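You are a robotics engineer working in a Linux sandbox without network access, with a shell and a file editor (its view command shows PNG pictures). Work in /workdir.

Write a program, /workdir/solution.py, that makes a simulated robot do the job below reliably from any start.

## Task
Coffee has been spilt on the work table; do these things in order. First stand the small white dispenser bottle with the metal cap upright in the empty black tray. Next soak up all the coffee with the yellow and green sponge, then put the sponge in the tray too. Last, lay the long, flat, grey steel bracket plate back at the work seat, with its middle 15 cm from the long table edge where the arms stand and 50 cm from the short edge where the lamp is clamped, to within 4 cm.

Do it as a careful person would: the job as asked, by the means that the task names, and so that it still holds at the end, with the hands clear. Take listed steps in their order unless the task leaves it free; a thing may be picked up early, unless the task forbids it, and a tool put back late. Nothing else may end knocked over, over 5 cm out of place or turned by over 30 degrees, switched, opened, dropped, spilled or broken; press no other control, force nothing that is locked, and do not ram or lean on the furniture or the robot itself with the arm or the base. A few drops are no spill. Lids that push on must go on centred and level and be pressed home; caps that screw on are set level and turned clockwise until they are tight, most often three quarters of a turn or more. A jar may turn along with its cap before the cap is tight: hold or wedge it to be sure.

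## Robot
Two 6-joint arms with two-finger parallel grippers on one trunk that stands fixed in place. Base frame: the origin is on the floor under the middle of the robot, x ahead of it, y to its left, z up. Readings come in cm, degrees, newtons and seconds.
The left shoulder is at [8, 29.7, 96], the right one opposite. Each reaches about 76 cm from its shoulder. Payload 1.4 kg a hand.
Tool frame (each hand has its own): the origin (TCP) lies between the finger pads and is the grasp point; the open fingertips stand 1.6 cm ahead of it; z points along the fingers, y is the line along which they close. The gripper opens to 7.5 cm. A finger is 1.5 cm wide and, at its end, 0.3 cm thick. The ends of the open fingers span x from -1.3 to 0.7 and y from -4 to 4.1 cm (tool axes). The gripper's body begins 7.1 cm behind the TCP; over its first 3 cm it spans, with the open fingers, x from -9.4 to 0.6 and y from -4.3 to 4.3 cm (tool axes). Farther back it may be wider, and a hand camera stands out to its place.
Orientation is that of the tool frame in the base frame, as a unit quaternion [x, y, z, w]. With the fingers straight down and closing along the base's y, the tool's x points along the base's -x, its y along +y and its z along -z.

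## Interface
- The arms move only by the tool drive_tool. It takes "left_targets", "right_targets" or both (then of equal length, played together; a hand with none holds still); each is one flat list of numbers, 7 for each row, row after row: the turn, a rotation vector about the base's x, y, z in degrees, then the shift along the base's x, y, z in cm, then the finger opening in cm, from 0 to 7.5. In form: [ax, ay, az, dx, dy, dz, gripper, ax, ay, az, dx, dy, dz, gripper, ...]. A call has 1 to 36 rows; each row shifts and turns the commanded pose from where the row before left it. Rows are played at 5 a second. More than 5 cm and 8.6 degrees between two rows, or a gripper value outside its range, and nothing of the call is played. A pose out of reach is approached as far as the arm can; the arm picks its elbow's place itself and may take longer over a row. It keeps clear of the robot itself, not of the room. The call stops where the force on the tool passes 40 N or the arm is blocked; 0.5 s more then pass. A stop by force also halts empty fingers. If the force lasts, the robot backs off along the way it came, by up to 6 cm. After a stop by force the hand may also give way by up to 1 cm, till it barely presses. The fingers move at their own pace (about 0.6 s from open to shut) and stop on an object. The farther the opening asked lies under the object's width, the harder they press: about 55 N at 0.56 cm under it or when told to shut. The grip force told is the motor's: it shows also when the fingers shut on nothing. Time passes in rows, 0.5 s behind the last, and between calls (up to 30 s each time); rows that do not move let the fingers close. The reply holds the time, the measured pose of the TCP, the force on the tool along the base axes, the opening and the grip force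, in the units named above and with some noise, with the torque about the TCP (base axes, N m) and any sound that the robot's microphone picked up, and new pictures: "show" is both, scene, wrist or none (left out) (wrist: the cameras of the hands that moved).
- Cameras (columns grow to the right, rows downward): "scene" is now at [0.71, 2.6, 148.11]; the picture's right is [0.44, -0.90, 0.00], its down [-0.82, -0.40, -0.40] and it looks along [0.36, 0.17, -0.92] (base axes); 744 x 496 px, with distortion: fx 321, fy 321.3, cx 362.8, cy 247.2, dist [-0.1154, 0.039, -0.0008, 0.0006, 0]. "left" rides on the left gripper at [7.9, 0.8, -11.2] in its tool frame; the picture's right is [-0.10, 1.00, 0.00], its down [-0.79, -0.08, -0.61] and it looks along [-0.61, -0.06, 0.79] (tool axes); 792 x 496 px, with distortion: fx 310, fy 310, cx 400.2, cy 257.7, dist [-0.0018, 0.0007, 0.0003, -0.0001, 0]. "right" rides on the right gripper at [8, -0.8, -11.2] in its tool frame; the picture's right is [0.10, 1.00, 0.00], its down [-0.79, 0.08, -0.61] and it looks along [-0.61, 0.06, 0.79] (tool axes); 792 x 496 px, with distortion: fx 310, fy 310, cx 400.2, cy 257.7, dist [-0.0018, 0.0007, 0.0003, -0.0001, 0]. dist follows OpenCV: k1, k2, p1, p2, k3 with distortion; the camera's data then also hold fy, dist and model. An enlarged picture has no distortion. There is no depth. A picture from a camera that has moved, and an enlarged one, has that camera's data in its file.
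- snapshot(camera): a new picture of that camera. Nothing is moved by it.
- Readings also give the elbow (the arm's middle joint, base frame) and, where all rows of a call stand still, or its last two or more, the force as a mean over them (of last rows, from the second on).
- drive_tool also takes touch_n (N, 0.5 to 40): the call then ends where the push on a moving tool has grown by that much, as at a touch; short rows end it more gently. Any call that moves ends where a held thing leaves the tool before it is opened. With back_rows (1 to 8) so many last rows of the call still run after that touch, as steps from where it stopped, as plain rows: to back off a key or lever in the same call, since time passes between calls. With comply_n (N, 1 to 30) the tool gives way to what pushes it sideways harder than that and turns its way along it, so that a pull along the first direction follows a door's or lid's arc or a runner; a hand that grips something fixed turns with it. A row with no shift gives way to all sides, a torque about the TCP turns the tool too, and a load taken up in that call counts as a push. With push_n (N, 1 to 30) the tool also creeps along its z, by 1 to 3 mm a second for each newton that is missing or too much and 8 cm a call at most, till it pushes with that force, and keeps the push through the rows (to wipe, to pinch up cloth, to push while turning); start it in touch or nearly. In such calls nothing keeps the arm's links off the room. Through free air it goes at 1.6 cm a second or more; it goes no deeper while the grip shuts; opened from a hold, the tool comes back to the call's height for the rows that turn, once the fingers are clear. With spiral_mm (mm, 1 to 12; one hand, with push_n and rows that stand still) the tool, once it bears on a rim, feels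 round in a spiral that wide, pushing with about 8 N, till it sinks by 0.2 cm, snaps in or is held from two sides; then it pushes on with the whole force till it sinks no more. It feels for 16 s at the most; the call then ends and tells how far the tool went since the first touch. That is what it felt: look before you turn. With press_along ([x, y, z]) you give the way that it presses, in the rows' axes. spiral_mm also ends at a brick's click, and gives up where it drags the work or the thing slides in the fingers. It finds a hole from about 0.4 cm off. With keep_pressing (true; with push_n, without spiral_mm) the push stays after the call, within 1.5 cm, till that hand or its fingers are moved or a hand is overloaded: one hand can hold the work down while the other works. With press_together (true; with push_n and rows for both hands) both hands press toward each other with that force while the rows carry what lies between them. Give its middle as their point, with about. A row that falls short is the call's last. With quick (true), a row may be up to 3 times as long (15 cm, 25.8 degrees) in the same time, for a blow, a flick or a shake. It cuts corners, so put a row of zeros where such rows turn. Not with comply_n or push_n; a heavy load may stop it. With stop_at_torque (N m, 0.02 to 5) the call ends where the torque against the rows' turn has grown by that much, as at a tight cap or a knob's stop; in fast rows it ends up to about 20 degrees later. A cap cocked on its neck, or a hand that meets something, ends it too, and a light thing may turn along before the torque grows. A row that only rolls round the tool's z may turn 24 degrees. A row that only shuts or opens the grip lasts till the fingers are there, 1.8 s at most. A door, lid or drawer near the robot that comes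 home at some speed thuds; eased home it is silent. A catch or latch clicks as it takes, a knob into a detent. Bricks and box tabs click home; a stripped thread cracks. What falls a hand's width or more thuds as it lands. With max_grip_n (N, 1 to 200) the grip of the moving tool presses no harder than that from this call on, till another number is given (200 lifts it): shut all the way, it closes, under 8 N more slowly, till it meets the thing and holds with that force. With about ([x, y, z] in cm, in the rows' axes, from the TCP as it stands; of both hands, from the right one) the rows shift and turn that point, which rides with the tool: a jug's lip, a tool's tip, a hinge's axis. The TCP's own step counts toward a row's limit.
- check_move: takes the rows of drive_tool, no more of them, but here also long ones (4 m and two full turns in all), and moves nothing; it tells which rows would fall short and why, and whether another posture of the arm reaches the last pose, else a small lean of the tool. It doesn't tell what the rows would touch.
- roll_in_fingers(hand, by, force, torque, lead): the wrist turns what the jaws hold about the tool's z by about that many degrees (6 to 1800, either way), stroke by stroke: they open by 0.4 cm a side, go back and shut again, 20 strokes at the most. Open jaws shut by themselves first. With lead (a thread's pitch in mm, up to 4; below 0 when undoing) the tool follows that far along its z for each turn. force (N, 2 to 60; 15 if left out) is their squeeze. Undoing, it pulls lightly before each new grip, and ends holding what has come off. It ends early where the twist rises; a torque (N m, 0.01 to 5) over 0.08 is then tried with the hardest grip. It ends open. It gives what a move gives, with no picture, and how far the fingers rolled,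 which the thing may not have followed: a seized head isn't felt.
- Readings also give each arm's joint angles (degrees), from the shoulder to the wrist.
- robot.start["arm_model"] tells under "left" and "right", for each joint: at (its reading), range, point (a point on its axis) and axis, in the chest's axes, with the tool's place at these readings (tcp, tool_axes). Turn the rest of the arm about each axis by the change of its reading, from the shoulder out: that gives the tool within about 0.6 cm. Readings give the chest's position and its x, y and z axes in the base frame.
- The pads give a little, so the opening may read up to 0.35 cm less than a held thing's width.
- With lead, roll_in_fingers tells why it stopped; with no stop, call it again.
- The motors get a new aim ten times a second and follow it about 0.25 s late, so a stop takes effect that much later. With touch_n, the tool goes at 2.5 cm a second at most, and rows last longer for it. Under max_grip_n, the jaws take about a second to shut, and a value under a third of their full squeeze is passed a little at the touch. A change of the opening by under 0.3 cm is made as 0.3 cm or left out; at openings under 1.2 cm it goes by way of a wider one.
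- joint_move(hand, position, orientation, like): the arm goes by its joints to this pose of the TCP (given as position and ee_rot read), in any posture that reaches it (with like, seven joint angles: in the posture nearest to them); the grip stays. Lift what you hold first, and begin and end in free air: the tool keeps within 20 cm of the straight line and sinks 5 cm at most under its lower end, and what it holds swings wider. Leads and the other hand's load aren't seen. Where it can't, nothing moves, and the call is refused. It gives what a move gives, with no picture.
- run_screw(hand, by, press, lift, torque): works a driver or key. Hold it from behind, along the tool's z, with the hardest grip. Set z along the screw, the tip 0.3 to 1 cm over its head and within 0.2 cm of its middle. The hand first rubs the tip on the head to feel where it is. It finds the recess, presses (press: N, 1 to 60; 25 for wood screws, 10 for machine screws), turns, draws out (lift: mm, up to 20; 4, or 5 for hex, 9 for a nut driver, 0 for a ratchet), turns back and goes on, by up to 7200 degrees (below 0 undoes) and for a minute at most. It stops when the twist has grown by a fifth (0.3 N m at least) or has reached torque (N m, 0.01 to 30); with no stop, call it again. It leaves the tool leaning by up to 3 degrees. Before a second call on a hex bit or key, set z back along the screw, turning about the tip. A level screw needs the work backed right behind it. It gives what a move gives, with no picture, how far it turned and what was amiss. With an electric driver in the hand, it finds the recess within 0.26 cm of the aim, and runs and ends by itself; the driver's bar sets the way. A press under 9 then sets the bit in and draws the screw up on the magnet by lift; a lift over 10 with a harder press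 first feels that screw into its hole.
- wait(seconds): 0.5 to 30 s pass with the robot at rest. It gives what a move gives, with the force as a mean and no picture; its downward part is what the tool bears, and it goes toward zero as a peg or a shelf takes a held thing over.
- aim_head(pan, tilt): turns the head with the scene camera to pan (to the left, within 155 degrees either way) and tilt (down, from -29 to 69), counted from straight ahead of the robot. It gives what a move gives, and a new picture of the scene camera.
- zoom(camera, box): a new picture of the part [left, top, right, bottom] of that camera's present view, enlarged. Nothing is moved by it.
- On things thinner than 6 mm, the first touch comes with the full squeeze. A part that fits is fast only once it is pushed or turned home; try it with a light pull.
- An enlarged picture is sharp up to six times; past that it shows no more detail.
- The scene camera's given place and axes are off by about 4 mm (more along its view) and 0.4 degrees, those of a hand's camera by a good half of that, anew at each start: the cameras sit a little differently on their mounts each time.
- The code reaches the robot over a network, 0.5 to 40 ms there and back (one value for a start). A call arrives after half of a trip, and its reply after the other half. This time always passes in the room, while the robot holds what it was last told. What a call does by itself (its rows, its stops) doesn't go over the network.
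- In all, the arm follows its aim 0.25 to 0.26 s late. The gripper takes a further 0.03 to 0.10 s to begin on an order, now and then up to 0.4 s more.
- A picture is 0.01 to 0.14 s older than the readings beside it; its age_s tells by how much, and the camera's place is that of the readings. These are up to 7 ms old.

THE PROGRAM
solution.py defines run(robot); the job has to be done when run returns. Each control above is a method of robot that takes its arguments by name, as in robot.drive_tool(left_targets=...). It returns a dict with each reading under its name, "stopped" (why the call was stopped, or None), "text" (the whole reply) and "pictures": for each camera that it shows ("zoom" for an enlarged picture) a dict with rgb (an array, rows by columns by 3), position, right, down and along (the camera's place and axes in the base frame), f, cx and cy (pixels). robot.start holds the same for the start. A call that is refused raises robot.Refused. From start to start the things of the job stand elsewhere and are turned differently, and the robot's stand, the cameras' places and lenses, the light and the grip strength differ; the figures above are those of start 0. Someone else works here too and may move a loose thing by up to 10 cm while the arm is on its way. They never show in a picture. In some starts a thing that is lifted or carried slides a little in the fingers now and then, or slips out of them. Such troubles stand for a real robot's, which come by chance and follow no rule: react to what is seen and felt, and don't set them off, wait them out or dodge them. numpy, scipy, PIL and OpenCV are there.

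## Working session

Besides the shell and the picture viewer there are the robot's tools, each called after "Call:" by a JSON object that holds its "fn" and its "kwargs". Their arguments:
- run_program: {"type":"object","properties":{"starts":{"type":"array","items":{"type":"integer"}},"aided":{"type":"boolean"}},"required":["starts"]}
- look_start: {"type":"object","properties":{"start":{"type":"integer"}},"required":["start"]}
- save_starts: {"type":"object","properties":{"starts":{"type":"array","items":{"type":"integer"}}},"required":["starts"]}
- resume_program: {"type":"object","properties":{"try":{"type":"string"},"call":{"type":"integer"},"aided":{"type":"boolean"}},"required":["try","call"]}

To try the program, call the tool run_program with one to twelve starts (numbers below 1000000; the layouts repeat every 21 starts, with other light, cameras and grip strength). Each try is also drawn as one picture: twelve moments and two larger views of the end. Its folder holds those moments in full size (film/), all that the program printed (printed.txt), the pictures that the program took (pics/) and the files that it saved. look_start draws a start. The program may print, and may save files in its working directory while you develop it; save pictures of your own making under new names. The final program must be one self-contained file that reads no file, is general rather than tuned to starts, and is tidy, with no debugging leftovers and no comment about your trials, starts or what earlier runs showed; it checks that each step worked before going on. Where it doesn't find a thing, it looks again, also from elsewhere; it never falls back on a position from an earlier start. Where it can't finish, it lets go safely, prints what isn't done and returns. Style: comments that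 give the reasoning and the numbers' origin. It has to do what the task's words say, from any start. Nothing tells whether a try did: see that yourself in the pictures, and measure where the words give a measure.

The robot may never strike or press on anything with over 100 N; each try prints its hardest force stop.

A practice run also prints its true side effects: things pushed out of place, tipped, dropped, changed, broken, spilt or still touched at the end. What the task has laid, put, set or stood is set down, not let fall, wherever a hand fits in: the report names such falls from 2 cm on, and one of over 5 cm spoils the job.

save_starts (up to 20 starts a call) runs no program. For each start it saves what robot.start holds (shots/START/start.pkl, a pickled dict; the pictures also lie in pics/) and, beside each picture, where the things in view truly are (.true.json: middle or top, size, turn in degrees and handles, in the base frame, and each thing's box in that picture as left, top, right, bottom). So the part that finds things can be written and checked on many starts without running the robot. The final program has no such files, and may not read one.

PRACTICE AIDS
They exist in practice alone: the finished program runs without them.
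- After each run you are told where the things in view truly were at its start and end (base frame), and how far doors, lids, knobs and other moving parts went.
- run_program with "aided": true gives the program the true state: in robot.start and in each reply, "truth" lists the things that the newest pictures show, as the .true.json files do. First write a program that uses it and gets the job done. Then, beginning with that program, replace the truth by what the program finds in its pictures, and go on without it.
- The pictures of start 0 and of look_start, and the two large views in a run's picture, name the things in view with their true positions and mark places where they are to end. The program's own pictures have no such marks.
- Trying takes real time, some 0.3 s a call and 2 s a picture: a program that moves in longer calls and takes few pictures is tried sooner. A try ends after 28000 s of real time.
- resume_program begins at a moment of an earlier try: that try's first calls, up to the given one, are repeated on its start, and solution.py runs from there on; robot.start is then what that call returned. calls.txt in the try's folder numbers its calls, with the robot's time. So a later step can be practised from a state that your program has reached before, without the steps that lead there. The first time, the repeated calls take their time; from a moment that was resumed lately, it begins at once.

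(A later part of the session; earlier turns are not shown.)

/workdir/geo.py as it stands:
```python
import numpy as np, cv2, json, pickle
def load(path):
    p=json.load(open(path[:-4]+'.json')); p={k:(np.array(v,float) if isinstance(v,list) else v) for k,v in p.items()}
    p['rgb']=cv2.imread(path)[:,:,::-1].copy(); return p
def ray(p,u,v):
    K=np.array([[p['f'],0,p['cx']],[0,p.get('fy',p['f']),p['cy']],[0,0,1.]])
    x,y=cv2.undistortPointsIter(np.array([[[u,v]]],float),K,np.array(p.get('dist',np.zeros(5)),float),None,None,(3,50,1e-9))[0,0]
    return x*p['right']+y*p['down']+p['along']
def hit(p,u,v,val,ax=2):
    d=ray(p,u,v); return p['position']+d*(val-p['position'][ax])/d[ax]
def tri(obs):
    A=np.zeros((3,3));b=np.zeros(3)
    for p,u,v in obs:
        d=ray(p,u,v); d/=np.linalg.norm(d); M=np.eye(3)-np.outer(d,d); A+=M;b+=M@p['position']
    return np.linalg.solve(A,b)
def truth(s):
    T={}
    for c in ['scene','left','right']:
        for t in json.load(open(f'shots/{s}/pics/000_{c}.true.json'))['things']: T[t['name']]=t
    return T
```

Call:
{"fn": "run_program", "kwargs": {"starts": [276,280,278,291,281,277]}}

```text
start 276: the program ran to its end; ended at 377 s after 341 calls; force stops 0; side effects: none; picture: runs/030_start276/film.png
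truly, at the start (base frame, cm): alcohol dispenser middle [36.6, -26.4, 79.6], turned -77.0 degrees; parts tray top [50.0, 2.2, 75.4], turned -90.0 degrees; sponge middle [44.0, 28.2, 76.6]; steel bracket middle [29.9, -7.2, 75.1], turned 62.0 degrees; stained table front top [25.0, 17.0, 75.0], turned -90.0 degrees; lamp switch middle [42.5, -23.5, 78.2], turned to 12.0 degrees (shut -12.0, open 12.0); black parts tray middle [50.0, 2.2, 76.1], turned -90.0 degrees; pliers middle [29.9, 47.8, 75.8], turned -178.0 degrees; insulating tape middle [65.0, 15.2, 75.9], turned -90.0 degrees; torch middle [67.0, 3.2, 77.2], turned -90.0 degrees; mobile phone middle [67.0, -21.8, 75.4], turned 0.0 degrees
truly, at the end (base frame, cm): alcohol dispenser middle [48.2, -4.6, 80.0], turned -94.0 degrees; parts tray top [50.0, 2.2, 75.4], turned -90.0 degrees; sponge middle [49.4, 5.8, 77.0]; steel bracket middle [29.0, 20.4, 75.1], turned 58.0 degrees; stained table front top [25.0, 17.0, 75.0], turned -90.0 degrees; keyboard flat lead end middle [37.0, 61.5, 78.3], turned to -0.0 degrees (shut -25.0, open 150.0); keyboard flat lead middle [31.7, 59.7, 77.7], turned to -0.1 degrees (shut -25.0, open 150.0); big flat screwdriver middle [31.3, 76.0, 77.0], turned 65.0 degrees; pliers middle [29.9, 47.8, 75.8], turned -178.0 degrees; laptop top case middle [32.1, 74.0, 75.6], turned -90.0 degrees; new laptop keyboard middle [35.2, 74.3, 75.6], turned -90.0 degrees; steel pry tool middle [45.4, 70.6, 75.4], turned -92.0 degrees; silicone repair mat middle [40.7, 73.3, 75.4], turned -90.0 degrees; tweezers arm middle [52.0, 65.4, 76.1], turned to -0.0 degrees (shut 0.0, open 3.0); steel tweezers middle [52.0, 64.9, 75.6], turned -94.0 degrees; black plastic strip middle [47.2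, 76.9, 75.7], turned -106.0 degrees
truly, parts that move: lamp switch turns from -12 (shut) to 12 (open) degrees: 12 at the start, 12 to 12 on the way, 12 at the end; keyboard flat lead end turns from -25 (shut) to 150 (open) degrees: -0 at the start, -0 to -0 on the way, -0 at the end; tweezers arm turns from 0 (shut) to 3 (open) degrees: -0 at the start, -0 to -0 on the way, -0 at the end; keyboard flat lead turns from -25 (shut) to 150 (open) degrees: -0.1 at the start, -0.1 to -0.1 on the way, -0.1 at the end
The job is done.

start 280: the program ran to its end; ended at 427 s after 396 calls; force stops 0; side effects: none; picture: runs/030_start280/film.png
truly, at the start (base frame, cm): alcohol dispenser middle [46.9, -26.9, 79.6], turned 6.0 degrees; parts tray top [53.7, -4.5, 75.4], turned 97.0 degrees; sponge middle [38.8, 18.5, 76.6]; steel bracket middle [36.5, -6.0, 75.1], turned -148.0 degrees; stained table front top [25.0, 7.0, 75.0], turned -90.0 degrees; lamp switch middle [42.5, -33.6, 78.2], turned to 12.0 degrees (shut -12.0, open 12.0); pliers middle [29.9, 37.8, 75.8], turned -178.0 degrees; black parts tray middle [53.7, -4.5, 76.1], turned 97.0 degrees; keyboard flat lead middle [31.7, 49.6, 77.7], turned to -0.1 degrees (shut -25.0, open 150.0); keyboard flat lead end middle [37.0, 51.4, 78.3], turned to -0.0 degrees (shut -25.0, open 150.0)
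truly, at the end (base frame, cm): alcohol dispenser middle [51.0, -0.6, 80.0], turned 100.0 degrees; parts tray top [53.8, -4.6, 75.4], turned 97.0 degrees; sponge middle [53.9, -9.8, 77.0]; steel bracket middle [30.6, 9.2, 75.1], turned -169.0 degrees; stained table front top [25.0, 7.0, 75.0], turned -90.0 degrees; keyboard flat lead end middle [37.0, 51.4, 78.3], turned to -0.0 degrees (shut -25.0, open 150.0); big flat screwdriver middle [31.3, 66.0, 77.0], turned 65.0 degrees; keyboard flat lead middle [31.7, 49.6, 77.7], turned to -0.1 degrees (shut -25.0, open 150.0); new laptop keyboard middle [35.2, 64.3, 75.6], turned -90.0 degrees; laptop top case middle [32.1, 64.0, 75.6], turned -90.0 degrees; silicone repair mat middle [40.7, 63.3, 75.4], turned -90.0 degrees; steel pry tool middle [45.4, 60.6, 75.4], turned -92.0 degrees; black plastic strip middle [47.2, 66.8, 75.7], turned -106.0 degrees; tweezers arm middle [52.0, 55.4, 76.1], turned to -0.0 degrees (shut 0.0, open 3.0); steel tweezers middle [52.0, 54.9, 75.6], turned -94.0 degrees; grey plastic strip middle [53.2, 65.8, 75.6], turned -97.0 degrees
truly, parts that move: lamp switch turns from -12 (shut) to 12 (open) degrees: 12 at the start, 12 to 12 on the way, 12 at the end; keyboard flat lead turns from -25 (shut) to 150 (open) degrees: -0.1 at the start, -0.1 to -0.1 on the way, -0.1 at the end; keyboard flat lead end turns from -25 (shut) to 150 (open) degrees: -0 at the start, -0 to -0 on the way, -0 at the end; tweezers arm turns from 0 (shut) to 3 (open) degrees: -0 at the start, -0 to -0 on the way, -0 at the end
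Beginning the step again: the bracket is no longer where it was
The job is done.

start 278: the program ran to its end; ended at 444 s after 403 calls; force stops 0; side effects: none; picture: runs/030_start278/film.png
truly, at the start (base frame, cm): alcohol dispenser middle [54.7, -24.9, 79.6], turned -117.0 degrees; parts tray top [44.3, -3.4, 75.4], turned -159.0 degrees; sponge middle [54.0, 23.7, 76.6]; steel bracket middle [27.4, -22.0, 75.1], turned -89.0 degrees; stained table front top [25.0, 12.0, 75.0], turned -90.0 degrees; black parts tray middle [44.3, -3.4, 76.1], turned -159.0 degrees; lamp switch middle [42.5, -28.6, 78.2], turned to 12.0 degrees (shut -12.0, open 12.0); pliers middle [29.9, 42.8, 75.8], turned -178.0 degrees; insulating tape middle [65.0, 12.2, 75.9], turned -90.0 degrees; torch middle [67.0, 0.2, 77.2], turned -90.0 degrees
truly, at the end (base frame, cm): alcohol dispenser middle [50.5, -4.9, 80.0], turned -80.0 degrees; parts tray top [44.3, -3.4, 75.4], turned -159.0 degrees; sponge middle [40.4, -5.1, 77.0]; steel bracket middle [29.3, 15.2, 75.1], turned -143.0 degrees; stained table front top [25.0, 12.0, 75.0], turned -90.0 degrees; keyboard flat lead end middle [37.0, 56.4, 78.3], turned to -0.0 degrees (shut -25.0, open 150.0); keyboard flat lead middle [31.7, 54.6, 77.7], turned to -0.1 degrees (shut -25.0, open 150.0); big flat screwdriver middle [31.3, 71.0, 77.0], turned 65.0 degrees; new laptop keyboard middle [35.2, 69.3, 75.6], turned -90.0 degrees; laptop top case middle [32.1, 69.0, 75.6], turned -90.0 degrees; silicone repair mat middle [40.7, 68.3, 75.4], turned -90.0 degrees; steel pry tool middle [45.4, 65.6, 75.4], turned -92.0 degrees; black plastic strip middle [47.2, 71.8, 75.7], turned -106.0 degrees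; tweezers arm middle [52.0, 60.4, 76.1], turned to -0.0 degrees (shut 0.0, open 3.0); pliers middle [29.9, 42.8, 75.8], turned -178.0 degrees; steel tweezers middle [52.0, 59.9, 75.6], turned -94.0 degrees
truly, parts that move: lamp switch turns from -12 (shut) to 12 (open) degrees: 12 at the start, 12 to 12 on the way, 12 at the end; tweezers arm turns from 0 (shut) to 3 (open) degrees: -0 at the start, -0 to -0 on the way, -0 at the end; keyboard flat lead end turns from -25 (shut) to 150 (open) degrees: -0 at the start, -0 to -0 on the way, -0 at the end; keyboard flat lead turns from -25 (shut) to 150 (open) degrees: -0.1 at the start, -0.1 to -0.1 on the way, -0.1 at the end
Beginning the step again: the bottle is no longer where it was
The job is done.

start 291: the program ran to its end; ended at 559 s after 488 calls; force stops 0; side effects: none; picture: runs/030_start291/film.png
truly, at the start (base frame, cm): alcohol dispenser middle [39.0, -1.0, 79.6], turned 175.0 degrees; parts tray top [51.7, 15.1, 75.4], turned -168.0 degrees; sponge middle [49.4, 36.7, 76.6]; steel bracket middle [25.4, 1.0, 75.1], turned -132.0 degrees; stained table front top [30.0, 17.0, 75.0], turned -90.0 degrees; pliers middle [34.9, 47.8, 75.8], turned -178.0 degrees; lamp switch middle [47.5, -23.5, 78.2], turned to 12.0 degrees (shut -12.0, open 12.0); black parts tray middle [51.7, 15.1, 76.1], turned -168.0 degrees; keyboard flat lead middle [36.7, 59.7, 77.7], turned to -0.1 degrees (shut -25.0, open 150.0); keyboard flat lead end middle [42.0, 61.5, 78.3], turned to -0.0 degrees (shut -25.0, open 150.0); insulating tape middle [70.0, 31.2, 75.9], turned -90.0 degrees; small screwdriver middle [61.1, 60.5, 76.7], turned 84.0 degrees; tweezers arm middle [57.0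, 65.4, 76.1], turned to -0.0 degrees (shut 0.0, open 3.0); torch middle [72.0, 19.2, 77.2], turned -90.0 degrees; steel tweezers middle [57.0, 64.9, 75.6], turned -94.0 degrees; steel pry tool middle [50.4, 70.6, 75.4], turned -92.0 degrees
truly, at the end (base frame, cm): alcohol dispenser middle [56.3, 16.1, 80.0], turned -78.0 degrees; parts tray top [51.7, 15.1, 75.4], turned -168.0 degrees; sponge middle [46.7, 12.8, 77.0]; steel bracket middle [33.7, 19.4, 75.1], turned 159.0 degrees; stained table front top [30.0, 17.0, 75.0], turned -90.0 degrees; keyboard flat lead middle [36.7, 59.7, 77.7], turned to -0.1 degrees (shut -25.0, open 150.0); keyboard flat lead end middle [42.0, 61.5, 78.3], turned to -0.0 degrees (shut -25.0, open 150.0); big flat screwdriver middle [36.3, 76.0, 77.0], turned 65.0 degrees; pliers middle [34.9, 47.8, 75.8], turned -178.0 degrees; laptop top case middle [37.1, 74.0, 75.6], turned -90.0 degrees; new laptop keyboard middle [40.2, 74.3, 75.6], turned -90.0 degrees; steel pry tool middle [50.4, 70.6, 75.4], turned -92.0 degrees; silicone repair mat middle [45.7, 73.3, 75.4], turned -90.0 degrees; tweezers arm middle [57.0, 65.4, 76.1], turned to -0.0 degrees (shut 0.0, open 3.0); steel tweezers middle [57.0, 64.9, 75.6], turned -94.0 degrees; plastic chip middle [54.4, 71.6, 75.3], turned -82.0 degrees
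truly, parts that move: lamp switch turns from -12 (shut) to 12 (open) degrees: 12 at the start, 12 to 12 on the way, 12 at the end; keyboard flat lead turns from -25 (shut) to 150 (open) degrees: -0.1 at the start, -0.1 to -0.1 on the way, -0.1 at the end; keyboard flat lead end turns from -25 (shut) to 150 (open) degrees: -0 at the start, -0 to -0 on the way, -0 at the end; tweezers arm turns from 0 (shut) to 3 (open) degrees: -0 at the start, -0 to -0 on the way, -0 at the end
The job is done.

start 281: the program ran to its end; ended at 387 s after 364 calls; force stops 0; side effects: none; picture: runs/030_start281/film.png
truly, at the start (base frame, cm): alcohol dispenser middle [55.7, -11.8, 79.6], turned 86.0 degrees; parts tray top [50.4, 10.8, 75.4], turned 103.0 degrees; sponge middle [41.2, 32.9, 76.6]; steel bracket middle [28.8, -14.4, 75.1], turned -31.0 degrees; stained table front top [30.0, 12.0, 75.0], turned -90.0 degrees; lamp switch middle [47.5, -28.5, 78.2], turned to 12.0 degrees (shut -12.0, open 12.0); pliers middle [34.9, 42.8, 75.8], turned -178.0 degrees; black parts tray middle [50.4, 10.8, 76.1], turned 103.0 degrees; keyboard flat lead middle [36.7, 54.7, 77.7], turned to -0.1 degrees (shut -25.0, open 150.0); keyboard flat lead end middle [42.0, 56.5, 78.3], turned to -0.0 degrees (shut -25.0, open 150.0)
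truly, at the end (base frame, cm): alcohol dispenser middle [47.6, 3.7, 80.0], turned 103.0 degrees; parts tray top [50.4, 10.8, 75.4], turned 103.0 degrees; sponge middle [49.8, 14.6, 77.0]; steel bracket middle [33.4, 15.2, 75.1], turned -10.0 degrees; stained table front top [30.0, 12.0, 75.0], turned -90.0 degrees; keyboard flat lead middle [36.7, 54.7, 77.7], turned to -0.1 degrees (shut -25.0, open 150.0); keyboard flat lead end middle [42.0, 56.5, 78.3], turned to -0.0 degrees (shut -25.0, open 150.0); big flat screwdriver middle [36.3, 71.0, 77.0], turned 65.0 degrees; laptop top case middle [37.1, 69.0, 75.6], turned -90.0 degrees; new laptop keyboard middle [40.2, 69.3, 75.6], turned -90.0 degrees; silicone repair mat middle [45.7, 68.3, 75.4], turned -90.0 degrees; steel pry tool middle [50.4, 65.6, 75.4], turned -92.0 degrees; pliers middle [34.9, 42.8, 75.8], turned -178.0 degrees; black plastic strip middle [52.2, 71.9, 75.7], turned -106.0 degrees; tweezers arm middle [57.0, 60.4, 76.1], turned to -0.0 degrees (shut 0.0, open 3.0); steel tweezers middle [57.0, 59.9, 75.6], turned -94.0 degrees
truly, parts that move: lamp switch turns from -12 (shut) to 12 (open) degrees: 12 at the start, 12 to 12 on the way, 12 at the end; keyboard flat lead turns from -25 (shut) to 150 (open) degrees: -0.1 at the start, -0.1 to -0.1 on the way, -0.1 at the end; keyboard flat lead end turns from -25 (shut) to 150 (open) degrees: -0 at the start, -0 to -0 on the way, -0 at the end; tweezers arm turns from 0 (shut) to 3 (open) degrees: -0 at the start, -0 to -0 on the way, -0 at the end
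The job is done.

start 277: the program ran to its end; ended at 372 s after 331 calls; force stops 0; side effects: none; picture: runs/030_start277/film.png
truly, at the start (base frame, cm): alcohol dispenser middle [54.6, -15.0, 79.6], turned -48.0 degrees; parts tray top [52.8, 4.5, 75.4], turned 85.0 degrees; sponge middle [41.6, 28.2, 76.6]; steel bracket middle [33.8, -9.2, 75.1], turned 15.0 degrees; stained table front top [35.0, 12.0, 75.0], turned -90.0 degrees; pliers middle [39.9, 42.8, 75.8], turned -178.0 degrees; lamp switch middle [52.5, -28.6, 78.2], turned to 12.0 degrees (shut -12.0, open 12.0); keyboard flat lead middle [41.7, 54.6, 77.7], turned to -0.1 degrees (shut -25.0, open 150.0); black parts tray middle [52.8, 4.5, 76.1], turned 85.0 degrees; keyboard flat lead end middle [47.0, 56.4, 78.3], turned to -0.0 degrees (shut -25.0, open 150.0); insulating tape middle [71.7, 17.0, 75.9], turned -90.0 degrees; small screwdriver middle [66.1, 55.5, 76.7], turned 84.0 degrees; tweezers arm middle [62.0, 60.4, 76.1], turned to -0.0 degrees (shut 0.0, open 3.0); steel tweezers middle [62.0, 59.9, 75.6], turned -94.0 degrees; torch middle [73.7, 5.0, 77.2], turned -90.0 degrees
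truly, at the end (base frame, cm): alcohol dispenser middle [52.7, -2.1, 80.0], turned -5.0 degrees; parts tray top [52.8, 4.5, 75.4], turned 85.0 degrees; sponge middle [53.0, 8.5, 77.0]; steel bracket middle [38.9, 14.5, 75.1], turned -3.0 degrees; stained table front top [35.0, 12.0, 75.0], turned -90.0 degrees; keyboard flat lead middle [41.7, 54.6, 77.7], turned to -0.1 degrees (shut -25.0, open 150.0); big flat screwdriver middle [41.3, 71.0, 77.0], turned 65.0 degrees; keyboard flat lead end middle [47.0, 56.4, 78.3], turned to -0.0 degrees (shut -25.0, open 150.0); laptop top case middle [42.1, 69.0, 75.6], turned -90.0 degrees; new laptop keyboard middle [45.2, 69.3, 75.6], turned -90.0 degrees; pliers middle [39.9, 42.8, 75.8], turned -178.0 degrees; silicone repair mat middle [50.7, 68.3, 75.4], turned -90.0 degrees; steel pry tool middle [55.4, 65.6, 75.4], turned -92.0 degrees; black plastic strip middle [57.2, 71.8, 75.7], turned -106.0 degrees; plastic chip middle [59.5, 66.6, 75.3], turned -82.0 degrees; tweezers arm middle [62.0, 60.4, 76.1], turned to -0.0 degrees (shut 0.0, open 3.0)
truly, parts that move: lamp switch turns from -12 (shut) to 12 (open) degrees: 12 at the start, 12 to 12 on the way, 12 at the end; keyboard flat lead turns from -25 (shut) to 150 (open) degrees: -0.1 at the start, -0.1 to -0.1 on the way, -0.1 at the end; keyboard flat lead end turns from -25 (shut) to 150 (open) degrees: -0 at the start, -0 to -0 on the way, -0 at the end; tweezers arm turns from 0 (shut) to 3 (open) degrees: -0 at the start, -0 to -0 on the way, -0 at the end
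The job is done.
```

```bash
cd /workdir; ls; cat build.sh; cat sm.sh; cat film.py
```

```text
base.py
build.sh
d.py
dev.py
disp1.txt
drop.py
e1.py
e2.py
e3.py
e4.py
ed.py
film.py
fit2.py
fit_self.py
geo.py
lint.py
log.txt
meas.py
mont.py
ovl.py
pics
res.py
rim.py
runs
shots
sights.py
slip.py
sm.sh
solution.py
src
start0
t_b2.py
t_bot.py
t_disp.py
t_drop.py
t_green.py
t_h2.py
t_h3.py
t_h4.py
t_h5.py
t_h6.py
t_holes.py
t_lean.py
t_lie.py
t_plan.py
t_ring.py
t_shape.py
t_sight.py
t_tilt.py
t_tip.py
t_tum.py
t_wt.py
tv.py
tv2.py
v
wipeplot.py
x1.py
x2.py
x5.py
#!/bin/sh
# no argument: the final file (LOG lines stripped); with arguments: dev build
cd /workdir; cat src/p1_head.py src/p2_vision.py src/p3_arm.py src/p4_plan.py src/p5_task.py > solution.py
if [ -n "$1" ]; then cat "$@" >> solution.py; else sed -i '/^ *LOG[( ]/d' solution.py; fi
python3 -c "import ast;ast.parse(open('solution.py').read())"; wc -l solution.py
#!/bin/sh
python3 res.py $1 "${2:-^(take|UPSET|lanes|brown|SHORT|dab)|False$}" | sed 's/^SHORT.*/SHORT/; s/  */ /g' | cut -c1-90 | uniq | awk '{printf "%s | ", $0} END{print ""}' | sed 's/== runs\//\n/g'
"""before/after top views of the spill for each start of a run (raw + tint)"""
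import glob,re,sys,numpy as np,cv2
from geo import *
exec(''.join(open(f'src/{f}.py').read() for f in ('p1_head','p2_vision')))
cols=[]
for d in sorted(glob.glob(f'runs/{sys.argv[1]}_*')):
    s=int(d.split('start')[-1]); c=np.array(truth(s%21)['stained table front']['top'])+[1.5,1,0]
    fs=sorted(glob.glob(d+'/pics/*_zoom.png'),key=lambda f:int(re.findall(r'(\d+)_zoom',f)[0]))
    P=[]
    for f in fs:
        j=json.load(open(f[:-4]+'.json'))
        if j['position'][2]>140: P.append((f,{k:(np.array(v,float) if isinstance(v,list) else v) for k,v in j.items()}))
    mid=[f for f,p in P if p['f']>1300 and np.hypot(*(hit(p,372,250,75)-c)[:2])<4.5]
    # the last one before the final surveys' look at the bracket
    nums=[int(re.findall(r'(\d+)_zoom',f)[0]) for f in mid]; allz={int(re.findall(r'(\d+)_zoom',f)[0]) for f in fs}
    lone=[f for f,n in zip(mid,nums) if n-1 not in allz and n+1 not in allz and n>60]
    X,Y=np.meshgrid(c[0]+np.arange(10,-10,-0.1),c[1]+np.arange(11,-11,-0.1),indexing='ij'); ims=[]
    for f in (P[0][0],(lone or mid)[-1]):
        p=load(f); uv=project(p,np.dstack([X,Y,np.full(X.shape,75.)])).astype(np.float32)
        ims.append(cv2.remap(cv2.GaussianBlur(p['rgb'],(0,0),1.0)[:,:,::-1],uv[...,0],uv[...,1],1))
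    L=logs(ims[1],1.0); t=L[...,2]-L[...,0]; t-=np.median(t[ims[1].sum(-1)>0])
    ims.append(cv2.applyColorMap(np.uint8(np.clip((t+0.05)/0.4,0,1)*255),cv2.COLORMAP_INFERNO))
    cv2.putText(ims[0],str(s),(3,16),0,.6,(0,0,255),2); cols.append(np.vstack(ims))
cv2.imwrite('v/a.png',np.hstack(cols))
```

```bash
cd /workdir; ./sm.sh 030; python3 film.py 030; cat res.py
```

```text
030_start276 | take bottle right 30 | take sponge left 0 | lanes 24 0.999 -60 | brown 0 [] | take bracket left 0 | 
030_start277 | take bottle right 45 | take sponge left 20 | lanes 27 0.991 0 | brown 0 [] | take bracket left 20 | 
030_start278 | take bottle right 40 | UPSET the bottle is no longer where it was | take bottle right 55 | take sponge left 35 | lanes 22 0.987 -120 | dab 3 [21.7 17.9] [24.2 19.9] -120 1.3 | brown 0 [] | take bracket right 0 | SHORT | 
030_start280 | take bottle right 25 | take sponge right 35 | lanes 25 0.992 120 | dab 12 [28.6 1.5] [26.6 3.5] 135 1.7 | brown 0 [] | take bracket right 0 |  sight None False | UPSET the bracket is no longer where it was | take bracket right 10 | 
030_start281 | take bottle right 40 | take sponge left 10 | lanes 27 0.995 15 | brown 0 [] | take bracket left 20 | 
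030_start291 | take bottle left 35 | take sponge left 10 | lanes 21 0.852 165 | dab 99 [36.5 17.3] [35. 16.3] 90 0.1 | dab 34 [36.7 21.4] [33.7 22.4] 165 1.1 | brown 5 [[37.8, 15.1], [37.8, 15.2], [38.0, 15.1], [38.0, 15.2], [38.0, 15.4]] | dab 5 [37.9 15.2] [33.9 15.2] -165 0.8 | brown 0 [] | take bracket left 0 | 
import sys,glob,re
for d in sorted(glob.glob(f'runs/{sys.argv[1]}_*')):
    L=open(d+'/log.txt').read().splitlines(); pat=sys.argv[2] if len(sys.argv)>2 else r'^(seat|take|carry|UPSET|lanes|brown)|False$|tray \[|lowered'
    print('==',d); print('\n'.join(l[:150] for l in L if re.search(pat,l)))
```

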